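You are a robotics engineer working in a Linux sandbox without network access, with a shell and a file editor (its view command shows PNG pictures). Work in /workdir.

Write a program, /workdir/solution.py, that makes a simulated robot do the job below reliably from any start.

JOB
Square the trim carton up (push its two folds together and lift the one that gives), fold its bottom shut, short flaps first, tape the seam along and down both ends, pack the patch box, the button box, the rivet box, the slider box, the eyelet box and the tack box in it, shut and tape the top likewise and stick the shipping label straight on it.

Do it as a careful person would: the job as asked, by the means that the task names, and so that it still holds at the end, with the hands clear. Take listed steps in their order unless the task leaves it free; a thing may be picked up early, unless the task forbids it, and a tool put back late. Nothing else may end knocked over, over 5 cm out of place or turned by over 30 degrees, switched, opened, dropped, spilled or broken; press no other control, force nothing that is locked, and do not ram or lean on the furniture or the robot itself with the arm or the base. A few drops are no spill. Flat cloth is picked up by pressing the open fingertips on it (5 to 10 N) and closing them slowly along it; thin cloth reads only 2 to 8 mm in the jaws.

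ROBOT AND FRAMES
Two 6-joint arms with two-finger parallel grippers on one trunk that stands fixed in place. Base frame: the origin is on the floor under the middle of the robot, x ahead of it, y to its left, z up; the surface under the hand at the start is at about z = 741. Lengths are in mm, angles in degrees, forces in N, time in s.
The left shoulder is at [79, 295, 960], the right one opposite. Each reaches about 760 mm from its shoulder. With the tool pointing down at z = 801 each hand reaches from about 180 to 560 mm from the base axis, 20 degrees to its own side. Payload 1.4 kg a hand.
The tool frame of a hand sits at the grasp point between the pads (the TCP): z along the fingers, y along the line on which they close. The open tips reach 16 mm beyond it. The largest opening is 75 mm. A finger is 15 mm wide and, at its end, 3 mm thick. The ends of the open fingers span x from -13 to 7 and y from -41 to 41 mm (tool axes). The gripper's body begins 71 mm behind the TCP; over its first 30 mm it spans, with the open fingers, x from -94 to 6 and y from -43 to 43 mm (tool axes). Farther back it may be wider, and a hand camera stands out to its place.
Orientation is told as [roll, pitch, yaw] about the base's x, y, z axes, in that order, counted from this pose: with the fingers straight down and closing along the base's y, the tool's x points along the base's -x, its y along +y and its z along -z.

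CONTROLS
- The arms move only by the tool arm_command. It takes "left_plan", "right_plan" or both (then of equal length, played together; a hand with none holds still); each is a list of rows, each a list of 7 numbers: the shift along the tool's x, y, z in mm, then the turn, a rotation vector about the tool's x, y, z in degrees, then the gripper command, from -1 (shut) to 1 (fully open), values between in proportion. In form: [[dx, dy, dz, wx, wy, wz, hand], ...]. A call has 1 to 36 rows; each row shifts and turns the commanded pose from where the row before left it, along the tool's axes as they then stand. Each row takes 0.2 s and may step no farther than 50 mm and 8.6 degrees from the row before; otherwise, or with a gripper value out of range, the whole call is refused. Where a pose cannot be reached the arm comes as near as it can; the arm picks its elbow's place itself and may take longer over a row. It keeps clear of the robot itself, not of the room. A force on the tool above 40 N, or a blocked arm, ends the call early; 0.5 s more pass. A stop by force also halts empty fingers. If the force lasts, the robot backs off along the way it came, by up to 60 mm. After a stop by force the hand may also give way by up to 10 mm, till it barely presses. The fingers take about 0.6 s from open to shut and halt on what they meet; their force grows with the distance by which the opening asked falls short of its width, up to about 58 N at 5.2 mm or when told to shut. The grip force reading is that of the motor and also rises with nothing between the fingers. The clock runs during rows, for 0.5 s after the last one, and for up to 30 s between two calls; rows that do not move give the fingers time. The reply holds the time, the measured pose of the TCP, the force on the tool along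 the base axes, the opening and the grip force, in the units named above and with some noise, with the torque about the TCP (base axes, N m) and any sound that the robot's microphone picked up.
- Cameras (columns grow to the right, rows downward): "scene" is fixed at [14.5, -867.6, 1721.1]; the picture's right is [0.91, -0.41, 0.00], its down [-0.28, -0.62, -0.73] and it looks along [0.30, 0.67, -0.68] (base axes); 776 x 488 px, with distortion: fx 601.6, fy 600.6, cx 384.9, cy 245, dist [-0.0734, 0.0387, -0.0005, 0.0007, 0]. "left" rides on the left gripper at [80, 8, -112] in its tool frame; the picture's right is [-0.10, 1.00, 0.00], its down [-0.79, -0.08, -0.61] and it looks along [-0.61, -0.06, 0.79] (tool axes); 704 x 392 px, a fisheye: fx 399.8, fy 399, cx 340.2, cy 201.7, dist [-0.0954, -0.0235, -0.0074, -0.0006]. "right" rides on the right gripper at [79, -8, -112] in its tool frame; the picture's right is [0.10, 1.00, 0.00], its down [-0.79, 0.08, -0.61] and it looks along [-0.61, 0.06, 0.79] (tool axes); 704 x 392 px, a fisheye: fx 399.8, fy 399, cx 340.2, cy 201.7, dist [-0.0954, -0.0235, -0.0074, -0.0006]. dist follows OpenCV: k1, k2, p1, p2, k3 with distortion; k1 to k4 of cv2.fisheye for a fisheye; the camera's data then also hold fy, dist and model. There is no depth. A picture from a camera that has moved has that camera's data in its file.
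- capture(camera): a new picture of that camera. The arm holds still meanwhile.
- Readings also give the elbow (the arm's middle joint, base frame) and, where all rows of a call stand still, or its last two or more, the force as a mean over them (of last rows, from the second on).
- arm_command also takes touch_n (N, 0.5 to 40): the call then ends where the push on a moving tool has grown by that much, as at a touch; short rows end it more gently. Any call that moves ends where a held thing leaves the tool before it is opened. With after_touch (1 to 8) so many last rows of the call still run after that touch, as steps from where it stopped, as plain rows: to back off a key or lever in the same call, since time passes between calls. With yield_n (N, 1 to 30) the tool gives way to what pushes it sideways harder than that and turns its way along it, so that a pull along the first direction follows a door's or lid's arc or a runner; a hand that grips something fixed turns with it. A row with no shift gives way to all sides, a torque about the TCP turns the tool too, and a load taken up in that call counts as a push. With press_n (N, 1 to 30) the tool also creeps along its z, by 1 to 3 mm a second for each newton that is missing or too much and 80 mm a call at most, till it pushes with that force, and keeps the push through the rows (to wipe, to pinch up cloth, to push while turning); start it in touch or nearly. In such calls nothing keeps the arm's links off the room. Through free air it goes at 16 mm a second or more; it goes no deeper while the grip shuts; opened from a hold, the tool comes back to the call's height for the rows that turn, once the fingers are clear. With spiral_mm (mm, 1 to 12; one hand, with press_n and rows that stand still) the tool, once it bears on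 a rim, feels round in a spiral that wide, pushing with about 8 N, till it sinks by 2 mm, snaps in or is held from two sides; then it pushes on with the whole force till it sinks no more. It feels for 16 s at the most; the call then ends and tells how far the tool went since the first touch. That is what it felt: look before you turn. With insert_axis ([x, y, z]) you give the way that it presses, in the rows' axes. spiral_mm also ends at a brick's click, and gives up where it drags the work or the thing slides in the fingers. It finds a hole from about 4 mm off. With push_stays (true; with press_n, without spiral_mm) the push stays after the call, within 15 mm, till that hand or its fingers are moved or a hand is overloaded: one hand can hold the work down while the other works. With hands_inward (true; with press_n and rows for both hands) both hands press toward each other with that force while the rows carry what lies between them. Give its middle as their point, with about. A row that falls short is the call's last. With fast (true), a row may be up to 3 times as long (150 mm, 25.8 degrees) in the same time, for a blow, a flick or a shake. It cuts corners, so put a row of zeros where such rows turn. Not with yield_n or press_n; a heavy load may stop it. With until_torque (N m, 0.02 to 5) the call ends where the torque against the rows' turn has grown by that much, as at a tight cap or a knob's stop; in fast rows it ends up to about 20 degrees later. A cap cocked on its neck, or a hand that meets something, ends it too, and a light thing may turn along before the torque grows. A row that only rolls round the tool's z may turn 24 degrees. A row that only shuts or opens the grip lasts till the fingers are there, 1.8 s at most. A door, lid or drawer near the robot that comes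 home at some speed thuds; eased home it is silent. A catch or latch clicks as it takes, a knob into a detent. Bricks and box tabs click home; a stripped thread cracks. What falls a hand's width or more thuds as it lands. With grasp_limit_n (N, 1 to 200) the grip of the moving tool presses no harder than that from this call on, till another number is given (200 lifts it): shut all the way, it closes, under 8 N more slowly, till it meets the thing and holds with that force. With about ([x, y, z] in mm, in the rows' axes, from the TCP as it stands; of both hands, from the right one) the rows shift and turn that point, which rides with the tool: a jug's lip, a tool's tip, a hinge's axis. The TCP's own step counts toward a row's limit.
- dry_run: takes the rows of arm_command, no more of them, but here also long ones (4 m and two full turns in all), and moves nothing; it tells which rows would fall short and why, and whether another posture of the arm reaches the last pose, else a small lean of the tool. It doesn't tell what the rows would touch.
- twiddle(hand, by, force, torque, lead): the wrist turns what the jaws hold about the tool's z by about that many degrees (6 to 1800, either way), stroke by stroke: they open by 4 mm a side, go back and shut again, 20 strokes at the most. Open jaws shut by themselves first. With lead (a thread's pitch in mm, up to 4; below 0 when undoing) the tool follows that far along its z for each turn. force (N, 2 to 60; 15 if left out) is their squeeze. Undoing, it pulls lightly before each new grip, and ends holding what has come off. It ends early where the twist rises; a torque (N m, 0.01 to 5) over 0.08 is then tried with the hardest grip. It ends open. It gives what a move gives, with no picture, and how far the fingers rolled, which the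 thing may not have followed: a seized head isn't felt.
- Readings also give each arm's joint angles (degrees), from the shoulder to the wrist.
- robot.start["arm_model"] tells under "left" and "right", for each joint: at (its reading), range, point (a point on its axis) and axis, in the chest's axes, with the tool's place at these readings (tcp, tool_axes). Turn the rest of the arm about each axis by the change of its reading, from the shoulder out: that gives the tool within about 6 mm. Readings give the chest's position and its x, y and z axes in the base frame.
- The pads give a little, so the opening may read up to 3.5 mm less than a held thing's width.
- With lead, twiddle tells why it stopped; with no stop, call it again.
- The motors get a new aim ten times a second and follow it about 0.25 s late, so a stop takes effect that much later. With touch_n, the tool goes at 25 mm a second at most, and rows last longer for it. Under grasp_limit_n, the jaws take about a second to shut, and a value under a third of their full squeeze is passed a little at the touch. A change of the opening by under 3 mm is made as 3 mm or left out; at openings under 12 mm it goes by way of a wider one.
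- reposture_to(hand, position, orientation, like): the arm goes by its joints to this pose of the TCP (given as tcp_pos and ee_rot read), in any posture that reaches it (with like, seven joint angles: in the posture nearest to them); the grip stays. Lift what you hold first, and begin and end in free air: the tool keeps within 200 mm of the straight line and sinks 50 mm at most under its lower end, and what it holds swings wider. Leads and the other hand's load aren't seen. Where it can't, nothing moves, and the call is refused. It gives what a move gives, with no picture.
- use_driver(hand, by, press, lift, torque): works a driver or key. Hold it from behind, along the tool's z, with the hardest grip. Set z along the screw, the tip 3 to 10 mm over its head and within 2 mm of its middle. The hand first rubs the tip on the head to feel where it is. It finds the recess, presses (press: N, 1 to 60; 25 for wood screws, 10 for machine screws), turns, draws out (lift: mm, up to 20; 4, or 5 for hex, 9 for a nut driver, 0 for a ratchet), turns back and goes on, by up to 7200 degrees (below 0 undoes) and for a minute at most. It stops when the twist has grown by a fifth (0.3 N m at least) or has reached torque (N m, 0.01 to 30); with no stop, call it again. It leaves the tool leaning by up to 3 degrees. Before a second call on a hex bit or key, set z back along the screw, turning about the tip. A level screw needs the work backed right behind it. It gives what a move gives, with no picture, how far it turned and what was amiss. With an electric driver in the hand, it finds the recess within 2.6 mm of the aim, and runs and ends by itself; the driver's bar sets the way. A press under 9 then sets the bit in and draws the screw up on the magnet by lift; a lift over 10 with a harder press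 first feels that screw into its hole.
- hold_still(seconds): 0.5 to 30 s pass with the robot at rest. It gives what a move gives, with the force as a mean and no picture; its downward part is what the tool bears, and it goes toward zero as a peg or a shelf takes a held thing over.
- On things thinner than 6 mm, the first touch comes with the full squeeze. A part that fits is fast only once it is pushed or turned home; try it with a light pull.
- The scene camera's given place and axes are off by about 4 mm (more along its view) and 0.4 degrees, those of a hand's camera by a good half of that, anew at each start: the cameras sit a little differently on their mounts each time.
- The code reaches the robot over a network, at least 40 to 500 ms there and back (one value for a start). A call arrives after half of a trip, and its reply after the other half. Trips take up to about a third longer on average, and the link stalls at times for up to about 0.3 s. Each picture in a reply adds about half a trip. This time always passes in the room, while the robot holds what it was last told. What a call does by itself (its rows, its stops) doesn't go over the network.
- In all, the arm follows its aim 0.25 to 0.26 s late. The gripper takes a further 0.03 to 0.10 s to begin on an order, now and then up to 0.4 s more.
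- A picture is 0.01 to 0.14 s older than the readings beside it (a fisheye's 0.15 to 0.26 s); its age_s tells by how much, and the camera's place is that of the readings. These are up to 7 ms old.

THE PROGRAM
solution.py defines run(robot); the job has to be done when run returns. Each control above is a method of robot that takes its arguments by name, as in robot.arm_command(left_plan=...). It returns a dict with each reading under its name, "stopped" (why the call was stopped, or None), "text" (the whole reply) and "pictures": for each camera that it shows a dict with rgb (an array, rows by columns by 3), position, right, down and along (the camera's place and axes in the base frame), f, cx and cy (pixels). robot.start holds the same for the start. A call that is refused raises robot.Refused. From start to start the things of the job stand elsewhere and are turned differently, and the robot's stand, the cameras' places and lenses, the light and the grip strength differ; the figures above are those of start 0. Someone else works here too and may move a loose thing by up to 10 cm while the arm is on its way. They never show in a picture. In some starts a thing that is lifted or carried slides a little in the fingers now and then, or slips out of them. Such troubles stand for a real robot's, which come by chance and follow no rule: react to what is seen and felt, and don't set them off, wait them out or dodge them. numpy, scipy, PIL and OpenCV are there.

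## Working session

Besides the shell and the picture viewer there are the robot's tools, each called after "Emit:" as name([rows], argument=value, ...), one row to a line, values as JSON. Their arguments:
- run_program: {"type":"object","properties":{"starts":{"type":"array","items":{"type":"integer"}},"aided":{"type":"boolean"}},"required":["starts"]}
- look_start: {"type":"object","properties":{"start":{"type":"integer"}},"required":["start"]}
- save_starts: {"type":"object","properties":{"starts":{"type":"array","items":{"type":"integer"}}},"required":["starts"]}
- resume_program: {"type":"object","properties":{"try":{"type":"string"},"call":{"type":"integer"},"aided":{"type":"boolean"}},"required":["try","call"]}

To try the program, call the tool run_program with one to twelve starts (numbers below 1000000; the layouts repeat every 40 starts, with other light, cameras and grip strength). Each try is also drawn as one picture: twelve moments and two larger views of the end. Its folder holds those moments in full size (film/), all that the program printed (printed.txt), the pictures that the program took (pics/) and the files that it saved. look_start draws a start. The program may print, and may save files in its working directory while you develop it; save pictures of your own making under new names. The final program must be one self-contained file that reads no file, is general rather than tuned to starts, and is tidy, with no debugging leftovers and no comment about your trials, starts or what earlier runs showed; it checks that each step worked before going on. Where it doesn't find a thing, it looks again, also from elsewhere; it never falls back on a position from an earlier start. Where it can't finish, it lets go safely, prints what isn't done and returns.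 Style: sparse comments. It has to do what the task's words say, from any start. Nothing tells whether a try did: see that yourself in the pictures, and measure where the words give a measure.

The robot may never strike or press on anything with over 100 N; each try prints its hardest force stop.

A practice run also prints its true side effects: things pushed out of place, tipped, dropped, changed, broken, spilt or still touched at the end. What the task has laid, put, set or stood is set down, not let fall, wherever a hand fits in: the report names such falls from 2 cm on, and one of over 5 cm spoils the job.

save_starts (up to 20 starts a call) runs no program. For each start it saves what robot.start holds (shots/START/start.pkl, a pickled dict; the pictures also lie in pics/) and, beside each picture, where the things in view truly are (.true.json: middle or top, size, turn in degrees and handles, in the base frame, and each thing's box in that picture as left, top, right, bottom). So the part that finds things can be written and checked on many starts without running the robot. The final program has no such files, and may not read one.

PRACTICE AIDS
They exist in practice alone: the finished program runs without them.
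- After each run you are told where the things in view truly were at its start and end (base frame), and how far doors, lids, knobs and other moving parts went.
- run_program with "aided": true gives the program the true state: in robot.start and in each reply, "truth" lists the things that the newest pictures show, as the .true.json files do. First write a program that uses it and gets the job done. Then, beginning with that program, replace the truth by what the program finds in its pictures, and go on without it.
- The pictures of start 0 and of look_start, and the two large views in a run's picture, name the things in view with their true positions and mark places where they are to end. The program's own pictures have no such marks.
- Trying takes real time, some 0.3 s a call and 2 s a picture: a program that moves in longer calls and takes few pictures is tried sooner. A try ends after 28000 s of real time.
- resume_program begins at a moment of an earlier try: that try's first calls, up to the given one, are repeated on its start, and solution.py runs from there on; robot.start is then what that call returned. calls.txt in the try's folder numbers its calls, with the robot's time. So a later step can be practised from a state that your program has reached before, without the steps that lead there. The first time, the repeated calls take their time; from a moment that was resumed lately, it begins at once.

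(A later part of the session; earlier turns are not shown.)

```bash
cd /workdir && grep -n "LABEL *=\|, LABEL" src/b_shapes.py; sed -n '/^def label_shape/,/^class Table/p' src/d_see.py; sed -n '/^def label_grip/,/^def /p' src/e_grips.py; grep -m12 "both" runs/121_start208/log.txt | sed 's/| l [^|]*|//' | tr '\n' ';'; echo; for f in runs/12[0-3]_start*/log.txt; do echo "${f:5:12} $(grep -E '^#[0-9]+ label ' $f | head -3 | sed 's/ sup.*//; s/label //; s/#[0-9]* //' | tr '\n' '|')"; done; cat > tmp/vl.py <<'EOF'
exec(open('/workdir/tmp/lib.py').read())
ims=[]
for n in sys.argv[1:]:
    k,vs,a=load(path(n,'label')); v=vs[0]; g=fit_label(v,a[0]); im=v.rgb.copy()
    draw(v,im,edges_of((a[0][0],a[0][1],V(LABEL[1]/2,LABEL[0]/2,0))),(0,255,0))
    if g: draw(v,im,edges_of((g[0],g[1],V(LABEL[1]/2,LABEL[0]/2,0))))
    ims.append(cv2.resize(im[40:300,170:540],None,fx=1.3,fy=1.3))
save('/workdir/tmp/m.png',ims,3,0.8)
EOF
python3 tmp/vl.py 123:229:687 123:229:696 123:224:725
```

```text
def label_shape(centre, R, feeder, spacing=5):
    sheet = block(centre - EZ * 2.5 * feeder, (LABEL[1] / 2, LABEL[0] / 2, 0), R)
    body = faces(block(centre + R @ V(-62, 0, -40), (57, 57, 34), R)) if feeder else []
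    shape = Shape(centre, R, spacing, body + [sheet])
    shape.outline(sheet)
    shape.outline(block(sheet[0], sheet[2] - 3, R), 0.5, "white")
    for face in body:
        shape.outline(face, 0.25)
        shape.fill(face, "grey", 0.4, 3)
    return shape


def fit_label(view, guess, feeder=False):
    shapes, turns = [label_shape(*guess, feeder)], np.arange(-9, 10, 3)
    shape = close_up(shapes, view, 15, turns) if feeder else locate(shapes, [view], square(20, 2.5), turns, 4, (2.1, 1, 0.5))
    return (shape.centre, shape.R) if sure(shape, [view], 0.12, 0.55) else None


def label_about(views, spot):
    shapes = [label_shape(V(*spot[:2], FEEDER_TOP) + rz(yaw) @ EX * 58, rz(yaw), True, 10) for yaw in range(120, 241, 8)]
    shape = locate(shapes, views, square(45, 5), (0,), 4)
    return label_shape(shape.centre, shape.R, True)


def find_label(views, table):
    shape = search(views, blobs(views, "grey", FEEDER_TOP - 35, 120, table), label_about)
    return shape and (shape.centre, shape.R)


def find_leaflet(views):
    """A block that covers the leaflet, which leans back at the rear of the table."""
    foot, slope, half = V(0, 0, TABLE), turn(EY, -56.5), V(155, 211, 0)
    sheet, shape = block(foot + slope[:, 0] * half[0], half, slope), Shape(foot, np.eye(3), 30)
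    shape.outline(sheet)
    shape.outline(block(sheet[0], half - 12, slope), 0.5, "white")
    shape.fill(sheet, "wood", -0.2, 2)
    shifts = np.array([(x, y, 0) for x in range(540, 830, 9) for y in range(-260, 260, 12)], float)
    shape = locate([shape], views[::2], shifts, np.arange(-20, 21, 5), 4, (5, 2.5, 1.5))
    note("leaflet %s %.0f" % (I(shape.centre), heading(shape.R[:, 0])))
    return block(shape.centre + shape.R @ slope @ V(half[0], 0, -70), half + V(10, 4, 73), shape.R @ slope) if sure(shape, views, 0.1, 0.1) else None


class Table:
def label_grip(label, side, pitch, off=0, up=0):
    """One finger over the label's free edge and one under it; its long side lies in the plane of the pads."""
    centre, R = label
    H = R @ turn(EY, -pitch) @ rz(side) @ axes(-EX, -EY)
    return centre + R @ V(9 + off, 0.3 * side, up) - H @ TIP, H


def nip(carton):
#160 both 0  r u192 h2 F 0,0;#161 both 5  r u213 h2 F -17,-14;#162 both 8  r u165 h38 F -5,0;#163 both 12  r u163 h38 F -9,0;#164 both 16  r u164 h39 F -12,0;#165 both 20  r u164 h39 F -16,0;#166 both 24  r u165 h39 F -20,0;#167 both 28  r u166 h41 F -24,0;#168 both 32  r u166 h42 F -29,-1;#169 both 12  r u163 h42 F -10,-2;#170 both 12  r u156 h72 F -10,-1;#171 both 8  r u133 h105 F -8,-1;
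120_start70/ (0, 25, 0) 683,-410,813 170 e 2,1,-2 2.0 tilt 0|376,19,846 -103 e -3,2,-4 0.9 tilt 1|375,18,846 -103 e -4,1,0 1.9 tilt 0|
120_start71/ (0, 25, 0) 553,-510,815 -176 e -3,1,0 0.4 tilt 0|373,12,846 -104 e -1,2,-4 1.2 tilt 3|372,11,846 -103 e -1,1,0 1.9 tilt 0|
120_start72/ (0, 25, 0) 450,-415,815 -178 e 0,0,0 1.6 tilt 0|375,15,846 -103 e 1,2,-3 1.9 tilt 0|375,13,846 -102 e 2,2,0 2.6 tilt 0|
120_start73/ (0, 25, 0) 503,-351,814 179 e 0,0,-1 2.8 tilt 0|380,16,846 -103 e 0,2,-3 1.7 tilt 1|379,15,846 -102 e -1,2,0 3.3 tilt 0|
120_start74/ (0, 25, 0) 501,-514,816 -179 e -1,-1,1 1.3 tilt 0|380,16,846 -104 e -2,2,-4 2.2 tilt 2|379,14,846 -105 e -1,1,0 1.5 tilt 0|
120_start75/ (0, 25, 0) 500,-464,815 -180 e 0,-1,0 0.2 tilt 0|378,9,846 -102 e 1,3,-3 1.7 tilt 2|378,9,846 -103 e 0,3,0 1.0 tilt 0|
120_start76/ (0, 25, 0) 577,-361,815 179 e 1,1,0 -2.5 tilt 0|380,18,846 -99 e -3,2,-3 3.4 tilt 2|380,18,846 -100 e -3,2,0 1.0 tilt 0|
120_start77/ (0, 25, 0) 616,-290,814 168 e 2,-2,-1 2.2 tilt 0|375,12,846 -103 e -1,1,-3 2.1 tilt 0|374,11,846 -102 e 0,1,0 2.0 tilt 0|
120_start78/ (0, 25, 0) 556,-404,813 -179 e -4,2,-2 1.7 tilt 0|370,9,846 -106 e 0,1,-5 -0.8 tilt 5|370,8,846 -103 e 0,1,0 2.0 tilt 0|
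120_start79/ (0, 25, 0) 516,-451,815 174 e 1,-1,0 0.7 tilt 0|379,13,846 -102 e 0,3,-4 1.8 tilt 3|378,13,846 -104 e 0,2,0 1.4 tilt 0|
121_start200 (0, 25, 0) 614,-335,814 160 e 1,-4,-1 2.5 tilt 0|375,10,846 -104 e -2,1,-3 0.9 tilt 1|373,9,846 -103 e -1,0,0 2.3 tilt 0|
121_start201 (0, 25, 0) 570,-273,814 179 e -3,1,-1 -0.1 tilt 0|373,9,846 -103 e 0,1,-4 -1.2 tilt 8|374,9,846 -101 e 0,2,0 1.5 tilt 0|
121_start202 (0, 25, 0) 540,-354,815 177 e -3,2,0 1.4 tilt 0|373,15,846 -103 e -2,2,-4 1.4 tilt 6|372,14,846 -102 e -1,1,0 2.1 tilt 0|
121_start203 (0, 25, 0) 645,-462,812 -153 e -2,0,-3 0.0 tilt 0|374,18,846 -102 e -3,2,-4 0.7 tilt 7|373,16,846 -102 e -1,1,0 1.4 tilt 0|
121_start204 (0, 25, 0) 529,-514,815 -169 e -1,0,0 1.3 tilt 0|377,14,846 -101 e -1,3,-3 4.2 tilt 0|376,15,846 -104 e -1,3,0 1.4 tilt 0|
121_start205 (0, 25, 0) 583,-310,814 -173 e 0,1,-1 -0.1 tilt 0|376,13,846 -101 e -3,1,-3 1.7 tilt 0|376,11,846 -102 e -1,0,0 1.4 tilt 0|
121_start206 (0, 25, 0) 521,-463,818 -176 e 2,1,3 2.2 tilt 0|380,16,846 -106 e 0,-1,-3 0.9 tilt 1|378,16,846 -105 e -1,0,0 0.6 tilt 0|
121_start207 (0, 25, 0) 518,-415,816 -174 e -2,1,1 1.1 tilt 0|379,13,846 -103 e -3,3,-4 1.1 tilt 7|379,10,846 -104 e -1,2,0 1.4 tilt 0|
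121_start208 (0, 25, 0) 448,-415,819 -179 e 2,0,4 0.9 tilt 0|376,11,846 -106 e -3,0,-4 -1.7 tilt 4|376,10,846 -103 e -2,1,0 1.1 tilt 0|
121_start209 (8, 25, 0) 572,-298,811 154 e -1,-1,-4 0.4 tilt 0|375,10,846 -103 e 1,3,-4 2.1 tilt 5|375,8,846 -102 e 1,1,0 2.8 tilt 0|
122_start210 (0, 25, 0) 531,-416,815 -171 e -2,1,0 0.7 tilt 0|375,11,846 -103 e 0,2,-4 2.8 tilt 2|375,10,846 -103 e 1,2,0 2.8 tilt 0|
122_start211 (0, 25, 0) 452,-405,815 -179 e -3,0,0 -1.3 tilt 0|375,12,846 -104 e -2,3,-4 1.5 tilt 9|374,10,846 -103 e -1,2,0 1.2 tilt 0|
122_start212 
122_start213 (0, 25, 0) 559,-306,815 173 e -1,3,0 -0.6 tilt 0|376,17,846 -103 e -2,2,-4 1.1 tilt 8|376,15,846 -103 e -2,1,0 1.1 tilt 0|
122_start214 (0, 25, 0) 450,-466,817 -178 e 0,1,2 2.2 tilt 0|382,19,846 -104 e -3,3,-4 1.6 tilt 3|382,18,846 -105 e -3,3,0 1.5 tilt 0|
122_start215 (0, 25, 0) 546,-514,813 -170 e -6,2,-2 0.1 tilt 0|377,14,846 -102 e 0,0,-4 1.7 tilt 8|378,14,846 -102 e -1,1,0 1.7 tilt 0|
122_start216 (0, 25, 0) 484,-464,816 -177 e -1,-1,1 1.4 tilt 0|376,11,846 -101 e 0,2,-3 2.6 tilt 0|375,10,846 -102 e 0,3,0 2.0 tilt 0|
122_start217 (0, 25, 0) 666,-458,815 150 e 5,2,0 -1.8 tilt 0|379,12,846 -101 e 1,0,-3 -0.4 tilt 0|379,11,846 -101 e 2,1,0 0.5 tilt 0|
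122_start218 (0, 25, 0) 517,-362,815 -171 e -1,0,0 0.7 tilt 0|376,11,846 -104 e 1,-1,-4 -0.0 tilt 2|376,11,846 -102 e 1,-1,0 2.6 tilt 0|
122_start219 (0, 25, 0) 572,-398,818 -168 e 8,-2,3 -1.2 tilt 0|381,13,846 -103 e 1,2,-3 0.5 tilt 0|381,11,846 -102 e 3,2,0 1.1 tilt 0|
123_start212 (0, 25, 0) 499,-459,819 176 e -2,3,4 0.2 tilt 0|387,9,846 -101 e -2,4,-4 0.6 tilt 7|387,9,846 -101 e -3,3,0 1.0 tilt 0|
123_start221 (0, 25, 0) 592,-415,812 -173 e -4,-1,-3 -0.3 tilt 0|374,15,846 -104 e 0,2,-4 0.3 tilt 5|374,14,846 -103 e 0,2,0 0.8 tilt 0|
123_start222 (0, 29, 16) 445,-307,816 -180 e -3,1,1 0.3 tilt 0|373,13,846 -104 e -1,-1,-4 1.2 tilt 2|372,12,846 -103 e 0,-2,0 2.1 tilt 0|
123_start223 (0, 25, 0) 543,-407,813 -178 e -3,1,-2 1.4 tilt 0|373,13,846 -103 e 0,2,-4 1.7 tilt 3|371,10,846 -103 e 1,1,0 2.5 tilt 0|
123_start224 (0, 25, 0) NONE|(0, 29, 16) 531,-589,810 -162 e -11,3,-8 -3.6 tilt 7|372,3,846 -104 e 1,3,-8 0.6 tilt 35|
123_start225 (0, 25, 0) 547,-317,814 -172 e 0,1,-1 -0.3 tilt 0|379,10,846 -102 e -1,3,-3 2.2 tilt 0|379,10,846 -102 e -2,3,0 2.2 tilt 0|
123_start226 (0, 25, 0) 568,-334,816 156 e 0,2,1 0.5 tilt 0|381,16,846 -104 e -2,1,-4 1.2 tilt 3|380,14,846 -104 e -1,0,0 1.2 tilt 0|
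123_start227 (0, 25, 0) 521,-450,817 179 e 1,0,2 1.9 tilt 0|382,15,846 -101 e -4,5,-4 2.0 tilt 1|381,14,846 -102 e -3,4,0 1.3 tilt 0|
123_start228 (0, 25, 0) 504,-416,813 -179 e -4,1,-2 1.4 tilt 0|373,8,846 -104 e 1,1,-4 1.9 tilt 3|373,7,846 -104 e 1,2,0 1.8 tilt 0|
123_start229 (-15, 25, 0) 650,-556,813 -139 e -5,5,-2 1.5 tilt 0|370,-13,846 -103 e 28,4,-8 2.4 tilt 33|368,-10,846 -103 e 3,0,0 0.9 tilt 0|
```

View /workdir/tmp/m.png

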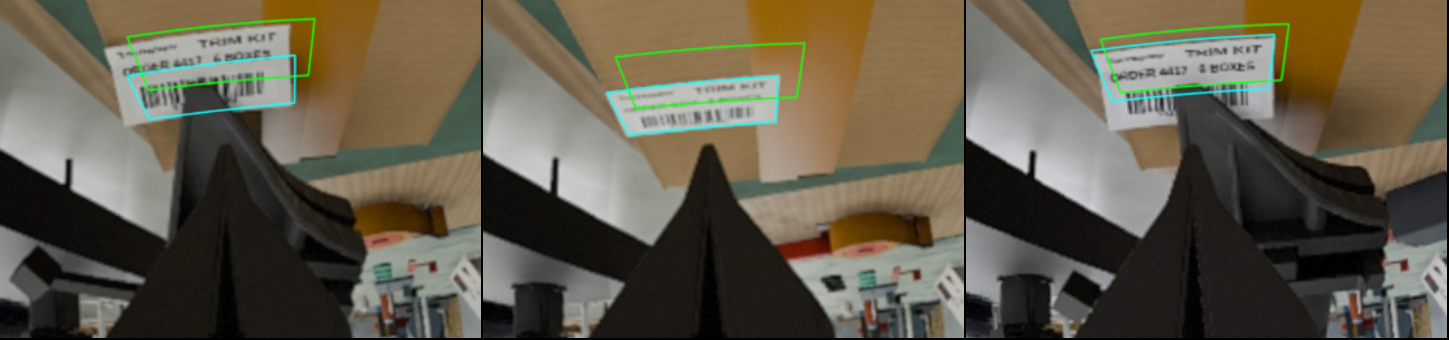

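```bash
cd /workdir && cat > tmp/fm.py <<'EOF'
exec(open('/workdir/tmp/lib.py').read())
for d in sorted(sum((glob.glob('/workdir/runs/%s'%a) for a in sys.argv[1:]),[])):
    last=None; out=[]; lastn=None
    for f in sorted(glob.glob(d+'/see_*.pkl')):
        kind,vs,args=pickle.load(open(f,'rb'))
        for v in vs:
            t=v['truth'].get('label feeder')
            if t:
                c=V(*t['centre'])
                if last is None or norm(c-last)>1.5: out.append('%s(prev %s) %s %d'%(f.split('see_')[1][:-4],lastn,I(c),t['yaw']))
                last=c; lastn=f.split('see_')[1][:3]
    print(d.split('/')[-1],out)
EOF
python3 tmp/fm.py '123_start*' '122_start*' '121_start*'; grep -E "^ *(KEY |STOP |SHORT )?#(6[4-8][0-9]) |^== 1[78]" runs/123_start224/log.txt | cut -c1-150 | tail -22
```

```text
121_start200 ['030_survey(prev None) 669,-363,777 -113']
121_start201 ['030_survey(prev None) 628,-272,777 -91']
121_start202 ['030_survey(prev None) 599,-356,777 -94']
121_start203 ['229_gun(prev None) 697,-436,777 -63']
121_start204 ['030_survey(prev None) 588,-504,777 -80']
121_start205 ['030_survey(prev None) 642,-302,777 -83']
121_start206 ['030_survey(prev None) 584,-460,777 -88']
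121_start207 ['030_survey(prev None) 577,-408,777 -85']
121_start208 ['030_survey(prev None) 511,-415,777 -90']
121_start209 ['030_survey(prev None) 626,-325,777 -116']
122_start210 ['030_survey(prev None) 590,-408,777 -82']
122_start211 ['030_survey(prev None) 510,-403,777 -88']
122_start212 ['030_survey(prev None) 559,-461,777 -94']
122_start213 ['030_survey(prev None) 618,-309,777 -96']
122_start214 ['030_survey(prev None) 511,-465,777 -90']
122_start215 ['030_survey(prev None) 600,-503,777 -80']
122_start216 ['030_survey(prev None) 544,-462,777 -88']
122_start217 ['264_gun(prev None) 725,-488,777 -118']
122_start218 ['030_survey(prev None) 576,-353,777 -82']
122_start219 ['030_survey(prev None) 639,-386,777 -77']
123_start212 ['030_survey(prev None) 559,-461,777 -94']
123_start221 ['030_survey(prev None) 649,-409,777 -83']
123_start222 ['030_survey(prev None) 503,-306,777 -90']
123_start223 ['030_survey(prev None) 601,-405,777 -89']
123_start224 ['030_survey(prev None) 546,-456,777 -95', '657_gun(prev 648) 584,-587,777 -58']
123_start225 ['030_survey(prev None) 608,-307,777 -83']
123_start226 ['030_survey(prev None) 623,-357,777 -114']
123_start227 ['030_survey(prev None) 583,-454,777 -93']
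123_start228 ['030_survey(prev None) 561,-415,777 -90']
123_start229 ['030_survey(prev None) 690,-517,777 -51']
#644 bare 0.0 sup 0,34,32,32
== 17 tape the top: call 644, t=1184 (real 205)
#644 gun room 18 sup 0,34,32,32
#646 gun 355,-449,769 53 e 3,0,0 -0.9 tilt 1 sup 38,98,52
#648 gun 354,-450,769 53 e 2,0,0 -0.5 tilt 1 sup 40,44,50
#651 low way 0
#657 gun 429,-671,769 -22 e -7,0,0 -0.6 tilt 0 sup 26,87,50
#657 gun room 55
#659 gun 431,-671,769 -22 e -6,2,0 -0.6 tilt 0 sup 31,92,52
#661 gun 428,-670,769 -22 e -9,1,0 -0.6 tilt 0 sup 32,43,49
#665 low way 10
#670 gun 406,-641,769 -15 e -4,2,0 -0.2 tilt 0 sup 31,96,52
== 18 put the tape gun back: call 670, t=1230 (real 66)
#670 clamp [27. 22.] ((-1, 45), (-1, -40))
#673 carry | l 479,29,818 F -6,-7,2 | r 357,-112,811 F 6,7,2
#674 carry | l 498,38,814 F -7,-7,-2 | r 353,-78,810 F 8,9,-2
#678 watch C 422,-24,794 yaw 37 up 0,0,100 sh 93 fl 90,95,90,97|90,103,90,103 e 1,0,1 -0.2 sh 1 fl 0,0,0,1 sup 41,0,66
#678 clamp [22. 22.] ((-1, 0), (-1, 30))
#681 carry | l 389,111,820 F 2,-7,3 | r 447,-136,812 F -2,7,3
#682 carry | l 453,126,816 F -2,-11,-3 | r 392,-123,807 F 6,13,-6
#686 watch C 418,-1,794 yaw -14 up 0,0,100 sh 95 fl 90,95,90,97|90,103,90,103 e 0,-2,1 0.5 sh 3 fl 0,0,0,1 sup 30,0,82
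#689 label (0, 25, 0) NONE sup -5,-50,43
```

```bash
cd /workdir/tmp && cat > gs.py <<'EOF'
from st import *
job=jobat('123_start224',644); a=job.arms
gun=job.gun=(V(354,-450,769),rz(53)); goal=job.gun_home; print('goal',I(goal[0]),heading(goal[1][:,0]), [job.gun_room(f,gun,goal) for f in (1,-1)],'near',job.table.near)
print([ (I(b[0]),I(b[2])) for b in a.room['feeder']])
pose=gun_grip(gun,1); job.gun_held=in_hand(pose,*gun); a.room['gun']=[]; a.load['right']=gun_spheres(job.gun_held); a.grip['right']=-1
start=a.solve('right',*raised(pose,40)[:2]); end=a.solve('right',*raised(holding(job.gun_held,*goal),40)[:2])
aim=a.aim; a.aim=lambda s: start if s=='right' else aim(s)
c=a.route({'right':end},28,500); print(c is None)
c=c or a.route({'right':end},14,500)
for t in np.linspace(0,1,21):
    p,R=a.kin['right'].chain(c(t)['right'])[:2]; G=R@job.gun_held[1]; print('%.2f'%t,I(p+R@job.gun_held[0]),I(rotvec(G)),nearest(a,'right',c(t)['right'],['feeder'],top=1))
print(len(job.low_way(goal)))
origin,G=gun; spin=rotvec(goal[1]@G.T); res=[]
for *bow,ahead in itertools.product(range(-200, 41, 20), range(-80, 81, 20), (0,), (0, 0.25, -0.25, 0.5, -0.5,.75,-.75)):
    guns = [(origin + (goal[0] - origin + V(*bow) * 4 * (1 - t)) * t, from_rotvec(spin * t * (1 + ahead * 4 * (1 - t))) @ G) for t in np.linspace(0, 1, 12)[1:-1]]
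    tb=min(footprint(gun_blocks(*g)[1:])[:,0].min() for g in guns)-job.table.near
    qs=[a.solve('right',*raised(holding(job.gun_held,*g),40)) for g in guns]
    if any(q is None for q in qs): continue
    res.append((int(min(a.clearance({'left':aim('left'),'right':q},['right']) for q in qs)),int(tb),int(min(a.kin['right'].margin(q) for q in qs)),bow[:2],ahead))
for lim in (-8,-20,-35): print(lim,sorted([r for r in res if r[1]>lim and r[2]>=1])[-4:])
EOF
export OMP_NUM_THREADS=1; python3 gs.py; cd ..; sed -n '649,657p' runs/123_start224/calls.txt; grep -E " gun [0-9]" runs/123_start224/log.txt | head -3; grep -h "low way" runs/123_start*/log.txt | tr '\n' ' '
```

```text
goal 412,-639,769 -14.095466420274867 [18.708280332819342, -27.725578009956493] near 223.0
[('548,-455,777', '55,57,37'), ('487,-449,811', '28,44,10')]
False
0.00 354,-450,809 0,0,53 [(39, 'feeder1-load@437,-356,825')]
0.05 370,-439,843 0,0,52 [(36, 'feeder1-load@413,-376,834')]
0.10 386,-437,873 -2,0,50 [(38, 'feeder1-load@431,-376,864')]
0.15 403,-444,902 -5,-1,47 [(50, 'feeder1-load@450,-385,890')]
0.20 420,-459,930 -11,-1,44 [(72, 'feeder1-load@464,-375,911')]
0.25 437,-481,959 -17,-2,40 [(86, 'feeder1-load@460,-393,929')]
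0.30 452,-509,988 -24,-3,34 [(108, 'feeder1-load@485,-426,952')]
0.35 465,-540,1020 -31,-4,28 [(135, 'feeder1-load@509,-466,978')]
0.40 473,-574,1051 -37,-5,21 [(165, 'feeder1-load@529,-510,1007')]
0.45 477,-609,1081 -43,-7,13 [(203, 'feeder1-load@514,-563,1036')]
0.50 476,-643,1107 -48,-8,5 [(243, 'feeder0-load@521,-605,1062')]
0.55 471,-675,1128 -53,-10,-2 [(279, 'feeder0-load@524,-645,1084')]
0.60 464,-703,1139 -55,-11,-9 [(309, 'feeder0-load@522,-681,1099')]
0.65 456,-729,1141 -57,-12,-15 [(330, 'feeder0-load@517,-697,1113')]
0.70 449,-751,1131 -57,-12,-19 [(338, 'feeder0-load@513,-722,1105')]
0.75 444,-767,1107 -55,-12,-22 [(328, 'feeder1-body@397,-676,1106')]
0.80 442,-777,1069 -51,-11,-23 [(309, 'feeder1-body@395,-685,1074')]
0.85 440,-775,1016 -44,-9,-22 [(275, 'feeder0-load@505,-744,998')]
0.90 438,-757,950 -34,-7,-19 [(221, 'feeder0-load@501,-719,937')]
0.95 430,-713,877 -19,-4,-17 [(150, 'feeder0-load@490,-670,872')]
1.00 412,-639,809 0,0,-14 [(67, 'feeder0-load@471,-594,800')]
10
-8 [(15, 4, 11, [-100, -40], -0.25), (16, 5, 25, [-120, 0], 0), (19, 4, 8, [-100, -80], -0.25), (20, 4, 10, [-100, -60], -0.25)]
-20 [(27, -13, 26, [-140, 40], 0), (29, -13, 7, [-120, -60], -0.25), (31, -13, 25, [-140, 20], 0), (33, -13, 9, [-120, -40], -0.25)]
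-35 [(36, -31, 20, [-160, 0], 0), (37, -32, 6, [-140, -40], -0.25), (37, -32, 7, [-140, -20], -0.25), (37, -31, 22, [-160, 20], 0)]
649 1191.7 s arm_command
650 1193.3 s arm_command
651 1194.5 s arm_command
652 1206.3 s arm_command
653 1207.8 s arm_command
654 1209.2 s arm_command
655 1210.6 s arm_command
656 1212.2 s arm_command
657 1212.3 s capture
     gun 416,-637,769 -12 e 0,3,0 1.0 tilt 0
#175 gun 412,-639,769 -14 e -3,0,0 -1.1 tilt 0 sup 35,94,52
#178 gun 410,-637,769 -14 e -6,1,0 -1.1 tilt 0 sup 33,42,49
#237 low way 10 #363 low way 0 #680 low way 0 #705 low way 10 #202 low way 10 #328 low way 0 #672 low way 0 #695 low way 10 #171 low way 10 #297 low way 0 #648 low way 0 #673 low way 10 #175 low way 10 #301 low way 0 #625 low way 0 #650 low way 10 #182 low way 10 #307 low way 0 #628 low way 0 #651 low way 0 #665 low way 10 #347 low way 10 #473 low way 0 #820 low way 0 #845 low way 10 #221 low way 10 #345 low way 0 #646 low way 0 #670 low way 10 #182 low way 10 #308 low way 0 #627 low way 0 #652 low way 10 #148 low way 10 #272 low way 0 #590 low way 0 #643 low way 10 #163 low way 10 #289 low way 0 #625 low way 0 #648 low way 10 
```

```bash
cd /workdir && cat src/g_tape.py
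```

```text
    # ------------------------------------------------------------ the tape gun

    def look_for_gun(self, views=()):
        self.gun = self.look_for(GUN, partial(find_gun, table=self.table), "right", views)
        self.arms.room["gun"] = gun_blocks(*self.gun)

    def see_gun(self, guess):
        view = self.arms.picture("right")
        gun = fit_gun(view, guess)
        note("gun", keep=("gun", [view], guess), found=gun)
        if gun is None:
            raise Failed("the tape gun is not where it was")
        self.gun, self.arms.room["gun"] = gun, gun_blocks(*gun)

    def gun_room(self, flip, *guns):
        with self.arms.supposing(opening(60), "gun", "table"):
            return min(self.arms.ease("right", approach(gun_grip(gun, flip), 90, 40)) for gun in guns)

    def take_gun(self, flip, height=40):
        arms, self.handled = self.arms, GUN
        note("gun room %.0f" % self.gun_room(flip, self.gun))
        if self.gun_room(flip, self.gun) < -8:
            raise Failed("the hand does not get at the tape gun")
        arms.travel(right=back(gun_grip(self.gun, flip), 90), grip=opening(60), still=2)
        self.see_gun(self.gun)
        gun, pose = self.gun, gun_grip(self.gun, flip)
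        arms.reach("right", back(pose, 35), 2, 20)
        self.see_gun(gun)
        if abs((self.gun[0] - gun[0]) @ gun[1][:, 1]) > 8 or norm(self.gun[0] - gun[0]) > 20:
            raise Failed("the tape gun has been moved")
        arms.room["gun"] = []
        arms.reach("right", pose, 2)
        if not 18 < arms.jaws("right", SHUT, grasp_limit_n=200) < 25:
            raise Failed("the tape gun is not in the fingers")
        self.gun, self.gun_home, self.gun_held, self.taken_at["right"] = gun, self.gun_home or gun, in_hand(pose, *gun), pose
        arms.holds["right"], arms.load["right"] = arms.width("right"), gun_spheres(self.gun_held)
        arms.weight["right"] = 4.4, self.gun_held[0] + self.gun_held[1] @ V(45, 15, 0)
        arms.go(right=[raised(pose, 12), raised(pose, 25), self.above(pose, height)], step=25)

    def above(self, pose, height):
        return self.arms.first_in_reach("right", *(raised(pose, by) for by in range(height, 39, -20)))

    def put_gun(self, gun, height, way=()):
        arms = self.arms
        pose = holding(self.gun_held, *gun)
        note("low way %d" % len(way))
        if not way:
            arms.travel(right=self.above(pose, height), speed=0.7)
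        arms.go(right=[*way, *(raised(pose, by) for by in (40, 38, 25, 12, 3))], step=25)
        arms.release("right")
        arms.go(right=pose, rows=4)
        arms.jaws("right", opening(60))
        arms.go(right=[back(pose, 90)] * 3)
        self.see_gun(gun)
        self.handled = None

    def regrip_spot(self):
        feeder, aside = self.arms.room["feeder"], self.taping_place()[0][1]
        spots = itertools.product(range(270, 411, 20), range(-680, -419, 20), range(15, 76, 10))
        for x, y, yaw in sorted(spots, key=lambda spot: abs(spot[0] - 330) + abs(spot[1] + 470 - aside) / 2 + abs(spot[2] - 45)):
            gun = V(x, y, GUN_HEIGHT) + rz(yaw) @ EX * 35, rz(yaw)
            blocks = gun_blocks(*gun)
            if (self.table.holds(footprint(blocks[1:]), -8) and footprint(blocks)[:, 1].max() < aside - 225
                    and apart(blocks, feeder) > 22 and min(self.gun_room(flip, gun) for flip in (1, -1)) > 8):
                return gun
        raise Failed("there is no room to regrip the tape gun")

    def low_way(self, goal):
        """Poses that carry the gun low and level over the table and round the feeder, if there is such a way."""
        origin, G = self.gun
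        spin = rotvec(goal[1] @ G.T)
        bends = sorted(itertools.product(range(-160, 41, 20), range(-80, 81, 20), (0,), (0, 0.25, -0.25, 0.5, -0.5)), key=norm)
        for margin, (*bow, ahead) in itertools.product((30, 20), bends):
            guns = [(origin + (goal[0] - origin + V(*bow) * 4 * (1 - t)) * t, from_rotvec(spin * t * (1 + ahead * 4 * (1 - t))) @ G)
                    for t in np.linspace(0, 1, 12)[1:-1]]
            poses = [raised(holding(self.gun_held, *gun), 40) for gun in guns]
            if all(self.table.holds(footprint(gun_blocks(*gun)[1:]), -8) for gun in guns) and self.arms.is_free("right", poses, margin):
                return poses
        return []

    def move_gun(self, goal, within):
        for _ in range(3):
            if self.gun_home and norm(self.gun[0] - goal[0]) < within and self.gun[1][:, 0] @ goal[1][:, 0] > cos(10):
                return
            self.take_gun(max((1, -1), key=lambda flip: min(self.gun_room(flip, self.gun, goal), 8)))
            self.put_gun(goal, 40, self.low_way(goal))
        raise Failed("the tape gun does not stay where it is put")

    def ready_gun(self):
        """Lays the gun down turned, so that it can be taken in the grip for taping."""
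        self.move_gun(self.regrip_spot(), 20)

    def return_gun(self):
        self.move_gun(self.gun_home, 24)

    def hold_flaps(self, plan):
        arms = self.arms
        arms.travel(left=plan.astride(50, 72, 85), grip=opening(72))
        self.carton.flaps[[0, 2]] = 90
        arms.room["carton"] = []
        arms.go(left=[plan.astride(50, gap, up, 0, force) for up, gap, force in ((50, 72, 2), (35, 62, 12), (18, 52, 15), (0, 48, 17))], step=10)
        self.expect(self.carton)

    def see_roller(self, plan):
        """The gun may sag and slide in the fingers: takes over where the other hand's camera sees its roller."""
        arms = self.arms
        arms.travel(right=plan.gun(-140, 35, -3), speed=0.7, still=4)
        view, (p, R) = arms.picture("left"), arms.pose("right")
        seen = fit_roller(view, p + R @ plan.roller, self.carton.across)
        note("roller %s" % (seen is not None and I((seen - p - R @ plan.roller) @ self.carton.R)), keep=("roller", [view], self.carton, self.gun_held, (p, R)))
        if seen is not None:
            roller = (seen - p) @ R
            G = turn(EY, np.clip(math.degrees(np.cross(unit(plan.roller), unit(roller))[1]), -4, 4)) @ plan.held[1]
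            self.gun_held = plan.held = roller - G @ ROLLER, G
            plan.roller = roller

    def run_tape(self, plan):
        """Up the far end, along the seam and down the near end, where tilting the gun back cuts the tape; tells whether it ran in one piece."""
        arms = self.arms
        note("over the seam", self, roller=plan.roller, cams=SIDES)
        arms.go(right=[plan.gun(*row, -3) for row in ((-160, 17), (-169, -10), (-172, -43))], step=15)
        plan.roll((-155, -49, -3), (-138, -49, -3, 2), (-136, -49, -3, 5), (-136, -39, -3, 5, 1), level=True)
        plan.cut = False
        plan.roll((-136, -28, -3, 5, 1), level=True)
        plan.roll((-136, -14, -2, 5, 1), (-136, -6, -1, 1.5, 1), (-135, 10, 1, 1, 0))
        lag = np.clip(8 - plan.place()[2], 0, 10)
        if lag:
            plan.roll((-134, 13 + lag, 1, 1, 0))
        for along, up in ((-122, 13), (-115, 17), (-108, 21), (-101, 25)):
            plan.roll((along, up + lag, 3, 1, -2))
            if plan.place()[0] > 11 - LONG:
                break
        plan.roll((along + 12, 12, 4, 1, -7), (-80, 12, 6, 1, -8), (-48, 12, 7, 1, -10))
        arms.go(left=[plan.astride(60, 48, 12), plan.astride(50, 0, 20, 52), plan.beside(0, 12), plan.beside(16)], step=12)
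        plan.roll((-10, 12, 9, 1, -8), (30, 12, 15, 1, -7), (65, 12, 24, 1, -7), (92, 12, 33, 1, -6))
        plan.top[2] += np.clip(plan.place()[2] - 8, 0, 12)
        plan.roll((108, 12, 40, 0, -5), (124, 10, 47, 0, -2))
        plan.roll((136, -4, 51), (136, -22, 52), (134, -22, 52, -2), (134, -24, 52, -5, -1), level=True)
        plan.roll((134, -35, 51, -6, -2))
        whole = not plan.cut
        plan.roll((134, -48, 47, -6, -2))
        plan.cut = False
        for lean in range(42, 17, -4):
            if plan.cut:
                break
            plan.roll((134, -48, lean, -4, -1))
        plan.roll((134, -48, lean), (155, -48, lean), (170, -36, lean))
        arms.go(left=plan.beside(0, 60))
        arms.travel(left=ASIDE)
        arms.go(right=[plan.gun(*row) for row in ((170, 0, 25), (160, 70, 25), (160, 120, 15))], step=15)
        return whole

    def bare_share(self, s):
        """Looks how much tape is missing down the end wall on a hand's side."""
        arms, carton = self.arms, self.carton
        out = carton.seam * SIGN[s]
        at = carton.top() + out * LONG - EZ * 45
        for far, up, aside, spin in itertools.product((140, 100, 60), (115, 175), (0, 60, -60, 120), (0, 40, -40, 80, -80, 120, -120)):
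            q = arms.gaze(s, at + out * far + EZ * up + carton.across * aside, at, spin)
            if q is not None and arms.kin[s].margin(q) > 5 and arms.clearance({OTHER[s]: arms.aim(OTHER[s]), s: q}, [s]) > 25:
                arms.travel(still=2, **{s: q})
                view = arms.picture(s)
                note("end", keep=("end", [view], carton, SIGN[s]))
                arms.travel(**{s: WATCH[0]})
                note("bare %s" % bare_end(view, carton, out))
                return bare_end(view, carton, out)
        return 0

    def tape(self):
        if not self.taped:
            if self.gun_room(-1, self.gun) < 4:
                self.ready_gun()
            if self.carton.flaps[[0, 2]].min() < 40:
                self.fold_long_flaps()
            self.settle(*self.taping_place(), *((13, 2.5) if self.strips else (22, 4)))
            rest = self.gun
            self.take_gun(-1, 160)
            plan, self.strips = Taping(self.arms, self.carton, self.gun_held), self.strips + 1
            self.hold_flaps(plan)
            self.see_roller(plan)
            self.taped = self.run_tape(plan) or self.strips > 2
            self.put_gun(rest, 160)
        is_shut = self.watch().flaps[[0, 2]].min() >= 80
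        self.taped = self.taped and is_shut and all(self.bare_share(s) <= (self.strips > 2) / 2 for s in SIDES)
        if not self.taped:
            raise Failed("the tape does not hold along the seam and down both ends")
        self.carton.flaps[[0, 2]], self.loose = 90, ()
```

```bash
cd /workdir && cat src/i_label.py src/z_run.py; cat tmp/gs.py tmp/gs2.py
```

```text
    # ------------------------------------------------------------ the label

    def take_label(self):
        """Peels the label off the feeder; returns how far the fingers are turned from its short side."""
        arms = self.arms

        def way(how):
            side, pitch, steeper = how
            return [label_grip(self.label, side, pitch + steeper * min(off / 45, 1), off, up) for off, up in ((45, 10), (25, 0), (0, 0), (6, 14), (30, 50))]

        arms.room["feeder"] = feeder_blocks(self.label)[:1]
        arms.jaws("right", opening(28))
        # Steep fingers would push the label off the feeder instead of bending its edge up.
        slants = itertools.product((0, 8, -8, 15, -15, 22, -22, 30, -30), (25, 29), (0, 16))
        how = arms.easiest("right", [(how, way(how)) for how in slants], 7)[1]
        if how is None:
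            raise Failed("the label is out of reach")
        arms.travel(right=way(how)[0], still=2)
        view = arms.picture("right")
        label = fit_label(view, self.label, feeder=True)
        note("label %s" % (how,), keep=("label", [view], self.label), found=label)
        if label is None:
            arms.room["feeder"] = feeder_blocks(self.label)
            self.label = self.look_for("label", partial(find_label, table=self.table), "right")
            raise Failed("the label is not where it was")
        self.label = label
        arms.reach("right", way(how)[1], 3)
        arms.reach("right", way(how)[2], 2)
        for grip in (opening(16), opening(10), opening(4)):
            arms.jaws("right", grip)
        arms.jaws("right", SHUT, grasp_limit_n=200)
        arms.go(right=way(how)[3:], step=6)
        return how[0]

    def label_spot(self):
        """Across a long flap, clear of its edge."""
        carton = self.carton
        return carton.top() + carton.across * 40, np.column_stack([-carton.seam, -carton.across, EZ])

    def fingertip(self, label, u, v, up, force=0):
        """The command that puts the shut left hand over a point of the label."""
        at = (label[0] + label[1] @ V(u, v, 0) - self.carton.top()) @ self.carton.R
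        pose, tip = fingertips_astride(self.carton, at[0], 0, up, -at[1])
        return self.arms.bend("left", pose, -EZ * force, tip)

    def see_label(self):
        spot = self.label_spot()
        self.arms.travel(left=back(self.fingertip(spot, -9, 0, 0), 75), grip=SHUT, still=2)
        view = self.arms.picture("left")
        label = fit_label(view, spot)
        note("label", keep=("label", [view], spot), found=label)
        return label

    def lay_label(self):
        """The right hand lays the label on the carton, and slips out from under it while the left holds it down."""
        self.bring((420, 0), upright(-15))
        arms, spot = self.arms, self.label_spot()
        if self.label_tried and self.see_label():
            return
        side, self.label_tried = self.take_label(), True
        arms.travel(right=label_grip(spot, side, 35, -6, 50))
        arms.reach("right", label_grip(spot, side, 35, -6, 28), 3)
        arms.go(right=[label_grip(spot, side, 35, -5, 14), arms.bend("right", label_grip(spot, side, 35, -2, 3), -EZ * 3, TIP)], step=4)
        finger = partial(self.fingertip, self.see_label() or spot, -9, 0)
        arms.reach("left", finger(14), 2)
        arms.go(left=[finger(0, 7)] * 3, step=4)
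        arms.go(right=(*label_grip(spot, side, 35, -2, 6), opening(6)), rows=4)
        # The glue holds the lower finger against a straight pull, but peels as the finger rears.
        arms.go(right=[label_grip(spot, side, *row) for row in ((44, 1, 6), (53, 5, 6), (56, 12, 7), (56, 20, 8), (56, 30, 10))], step=4)
        arms.go(right=label_grip(spot, side, 45, 60, 60), left=finger(14), step=12)
        arms.go(left=back(finger(0), 75))
        if not self.see_label():
            raise Failed("the label is not on the carton")

    def press_label(self):
        arms, label = self.arms, self.see_label()
        if label:
            finger = partial(self.fingertip, label)
            arms.reach("left", finger(-13, 0, 14), 2)
            for v in (0, 15, 30, -15, -30):
                arms.go(left=[finger(u, v, *how) for u in (-13, 0, 13) for how in ((12,), (0, 6), (0, 6), (12,))], step=9)
            arms.go(left=back(finger(0, 0, 12), 60))
            label = self.see_label()
        self.watch()
        if not label or abs(label[1][:, 0] @ self.carton.across) > sin(10):
            raise Failed("the label does not lie straight on the carton")


def steps(job):
    def shut(end):
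        return [("fold the short %s flaps" % end, job.fold_short_flaps), ("fold the long %s flaps" % end, job.fold_long_flaps),
                ("tape the %s" % end, job.tape)]

    return [("look the table over", job.survey), ("make room for the carton", job.make_room), ("square the carton up", job.square_up),
            ("stand it bottom up", job.stand_on_its_top), ("get the tape gun ready", job.ready_gun), *shut("bottom"),
            ("turn the carton over", job.turn_over), *(("pack the %s" % name, partial(job.pack, name)) for name in BOXES), *shut("top"),
            ("put the tape gun back", job.return_gun), ("lay the label on", job.lay_label), ("press the label down", job.press_label)]


def carry_out(job, step, tries=10):
    """Returns what went wrong last, if the step did not work in the end."""
    trouble = None
    for _ in range(tries):
        try:
            if trouble:
                job.recover()
            step()
            return None
        except Exception as error:
            trouble = str(error)
            note("TROUBLE", error=error)
    return trouble


def run(robot):
    job = Job(robot)
    todo = steps(job)
    for k, (what, step) in enumerate(todo):
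        trouble = carry_out(job, step)
        if trouble:
            with suppress(Failed, robot.Refused):
                job.let_go()
                job.arms.travel(left=WATCH[0], right=WATCH[0], grip=OPEN)
            print("Could not %s: %s." % (what, trouble))
            print("Not done: %s." % ", ".join(what for what, _ in todo[k:]))
            return
    print("The carton is packed, taped and labelled.")
from st import *
job=jobat('123_start224',644); a=job.arms
gun=job.gun=(V(354,-450,769),rz(53)); goal=job.gun_home; print('goal',I(goal[0]),heading(goal[1][:,0]), [job.gun_room(f,gun,goal) for f in (1,-1)],'near',job.table.near)
print([ (I(b[0]),I(b[2])) for b in a.room['feeder']])
pose=gun_grip(gun,1); job.gun_held=in_hand(pose,*gun); a.room['gun']=[]; a.load['right']=gun_spheres(job.gun_held); a.grip['right']=-1
start=a.solve('right',*raised(pose,40)[:2]); end=a.solve('right',*raised(holding(job.gun_held,*goal),40)[:2])
aim=a.aim; a.aim=lambda s: start if s=='right' else aim(s)
c=a.route({'right':end},28,500); print(c is None)
c=c or a.route({'right':end},14,500)
for t in np.linspace(0,1,21):
    p,R=a.kin['right'].chain(c(t)['right'])[:2]; G=R@job.gun_held[1]; print('%.2f'%t,I(p+R@job.gun_held[0]),I(rotvec(G)),nearest(a,'right',c(t)['right'],['feeder'],top=1))
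print(len(job.low_way(goal)))
origin,G=gun; spin=rotvec(goal[1]@G.T); res=[]
for *bow,ahead in itertools.product(range(-200, 41, 20), range(-80, 81, 20), (0,), (0, 0.25, -0.25, 0.5, -0.5,.75,-.75)):
    guns = [(origin + (goal[0] - origin + V(*bow) * 4 * (1 - t)) * t, from_rotvec(spin * t * (1 + ahead * 4 * (1 - t))) @ G) for t in np.linspace(0, 1, 12)[1:-1]]
    tb=min(footprint(gun_blocks(*g)[1:])[:,0].min() for g in guns)-job.table.near
    qs=[a.solve('right',*raised(holding(job.gun_held,*g),40)) for g in guns]
    if any(q is None for q in qs): continue
    res.append((int(min(a.clearance({'left':aim('left'),'right':q},['right']) for q in qs)),int(tb),int(min(a.kin['right'].margin(q) for q in qs)),bow[:2],ahead))
for lim in (-8,-20,-35): print(lim,sorted([r for r in res if r[1]>lim and r[2]>=1])[-4:])
from st import *
import time
runs=[d.split('/')[-2] for p in ('121','122','092','120') for d in sorted(glob.glob('/workdir/runs/%s_start*/state.txt'%p))]
for run in runs:
    t=open('/workdir/runs/%s/log.txt'%run).read()
    out=run+' '
    for step in (3,17):
        m=re.search(r'== %d [^:]*: call (\d+)'%step,t)
        if not m: continue
        try: job=jobat(run,int(m[1]))
        except Exception as e: out+=' ERR %r'%e; continue
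        a=job.arms; gun=job.gun
        try: goal=job.regrip_spot() if step==3 else job.gun_home
        except Exception as e: out+=' ERR %r'%e; continue
        flip=max((1, -1), key=lambda flip: min(job.gun_room(flip, gun, goal), 8))
        pose=gun_grip(gun,flip); job.gun_held=in_hand(pose,*gun); a.room['gun']=[]; a.load['right']=gun_spheres(job.gun_held); a.grip['right']=-1
        start=a.solve('right',*raised(pose,40)[:2]); end=a.solve('right',*raised(holding(job.gun_held,*goal),40)[:2])
        aim=a.aim; a.aim=lambda s: start if s=='right' else aim(s)
        c=a.route({'right':end},28,500); P=[]
        for u in np.linspace(0,1,11):
            p,R=a.kin['right'].chain(c(u)['right'])[:2]; P.append((p+R@job.gun_held[0])[2]-769)
        t0=time.time(); way=job.low_way(goal)
        mid=way and way[4][0]+way[4][1]@job.gun_held[0]-(gun[0]+goal[0])/2
        out+=' | flip %d old high %d ends %d,%d new %s %.1fs'%(flip,max(P),a.clearance({'left':aim('left'),'right':start},['right']),a.clearance({'left':aim('left'),'right':end},['right']),way and I(mid),time.time()-t0)
    print(out)
```

```bash
cd /workdir && export OMP_NUM_THREADS=1 && cat tmp/ed.py && cat > tmp/e1.py <<'EOF'
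import sys; sys.path.insert(0,'/workdir/tmp')
from ed import sub
sub('src/g_tape.py','''    def put_gun(self, gun, height, way=()):''','''    def put_gun(self, gun, way=()):''')
sub('src/g_tape.py','''arms.travel(right=self.above(pose, height), speed=0.7)''','''arms.travel(right=self.above(pose, 160), speed=0.7)''')
sub('src/g_tape.py','''        for margin, (*bow, ahead) in itertools.product((30, 20), bends):''','''        for (margin, overhang), (*bow, ahead) in itertools.product(((30, 8), (30, 22), (20, 22), (14, 32)), bends):''')
sub('src/g_tape.py','''footprint(gun_blocks(*gun)[1:]), -8) for gun in guns)''','''footprint(gun_blocks(*gun)[1:]), -overhang) for gun in guns)''')
sub('src/g_tape.py','''            self.put_gun(goal, 40, self.low_way(goal))
''','''            way = self.low_way(goal)
            if not way:
                self.arms.go(right=self.above(self.taken_at["right"], 160), step=25)
            self.put_gun(goal, way)
''')
sub('src/g_tape.py','''self.put_gun(rest, 160)''','''self.put_gun(rest)''')
sub('src/i_label.py','''        finger = partial(self.fingertip, self.see_label() or spot, -9, 0)
''','''        label = self.see_label() or spot
        finger = partial(self.fingertip, label, min(-9, -2 - (label[0] - spot[0]) @ spot[1][:, 0]), 0)
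''')
EOF
python3 tmp/e1.py; grep -n "put_gun" src/*.py stubs.py devlib.py; cd tmp && time python3 gs.py 2>&1 | tail -5
```

```text
def sub(f,a,b):
    f='/workdir/'+f; s=open(f).read(); assert s.count(a)==1,(f,a,s.count(a)); open(f,'w').write(s.replace(a,b))
def between(f,a,z,b):
    """replace from the start of a up to (not including) z"""
    f='/workdir/'+f; s=open(f).read(); assert s.count(a)==1,(f,a,s.count(a)); i=s.index(a); j=s.index(z,i+1) if z else len(s); open(f,'w').write(s[:i]+b+s[j:])
src/g_tape.py:44:    def put_gun(self, gun, way=()):
src/g_tape.py:90:            self.put_gun(goal, way)
src/g_tape.py:186:            self.put_gun(rest)
1.00 412,-639,809 0,0,-14 [(67, 'feeder0-load@471,-594,800')]
10
-8 [(15, 4, 11, [-100, -40], -0.25), (16, 5, 25, [-120, 0], 0), (19, 4, 8, [-100, -80], -0.25), (20, 4, 10, [-100, -60], -0.25)]
-20 [(27, -13, 26, [-140, 40], 0), (29, -13, 7, [-120, -60], -0.25), (31, -13, 25, [-140, 20], 0), (33, -13, 9, [-120, -40], -0.25)]
-35 [(36, -31, 20, [-160, 0], 0), (37, -32, 6, [-140, -40], -0.25), (37, -32, 7, [-140, -20], -0.25), (37, -31, 22, [-160, 20], 0)]
real	0m16.973s
user	0m16.842s
sys	0m0.048s
```

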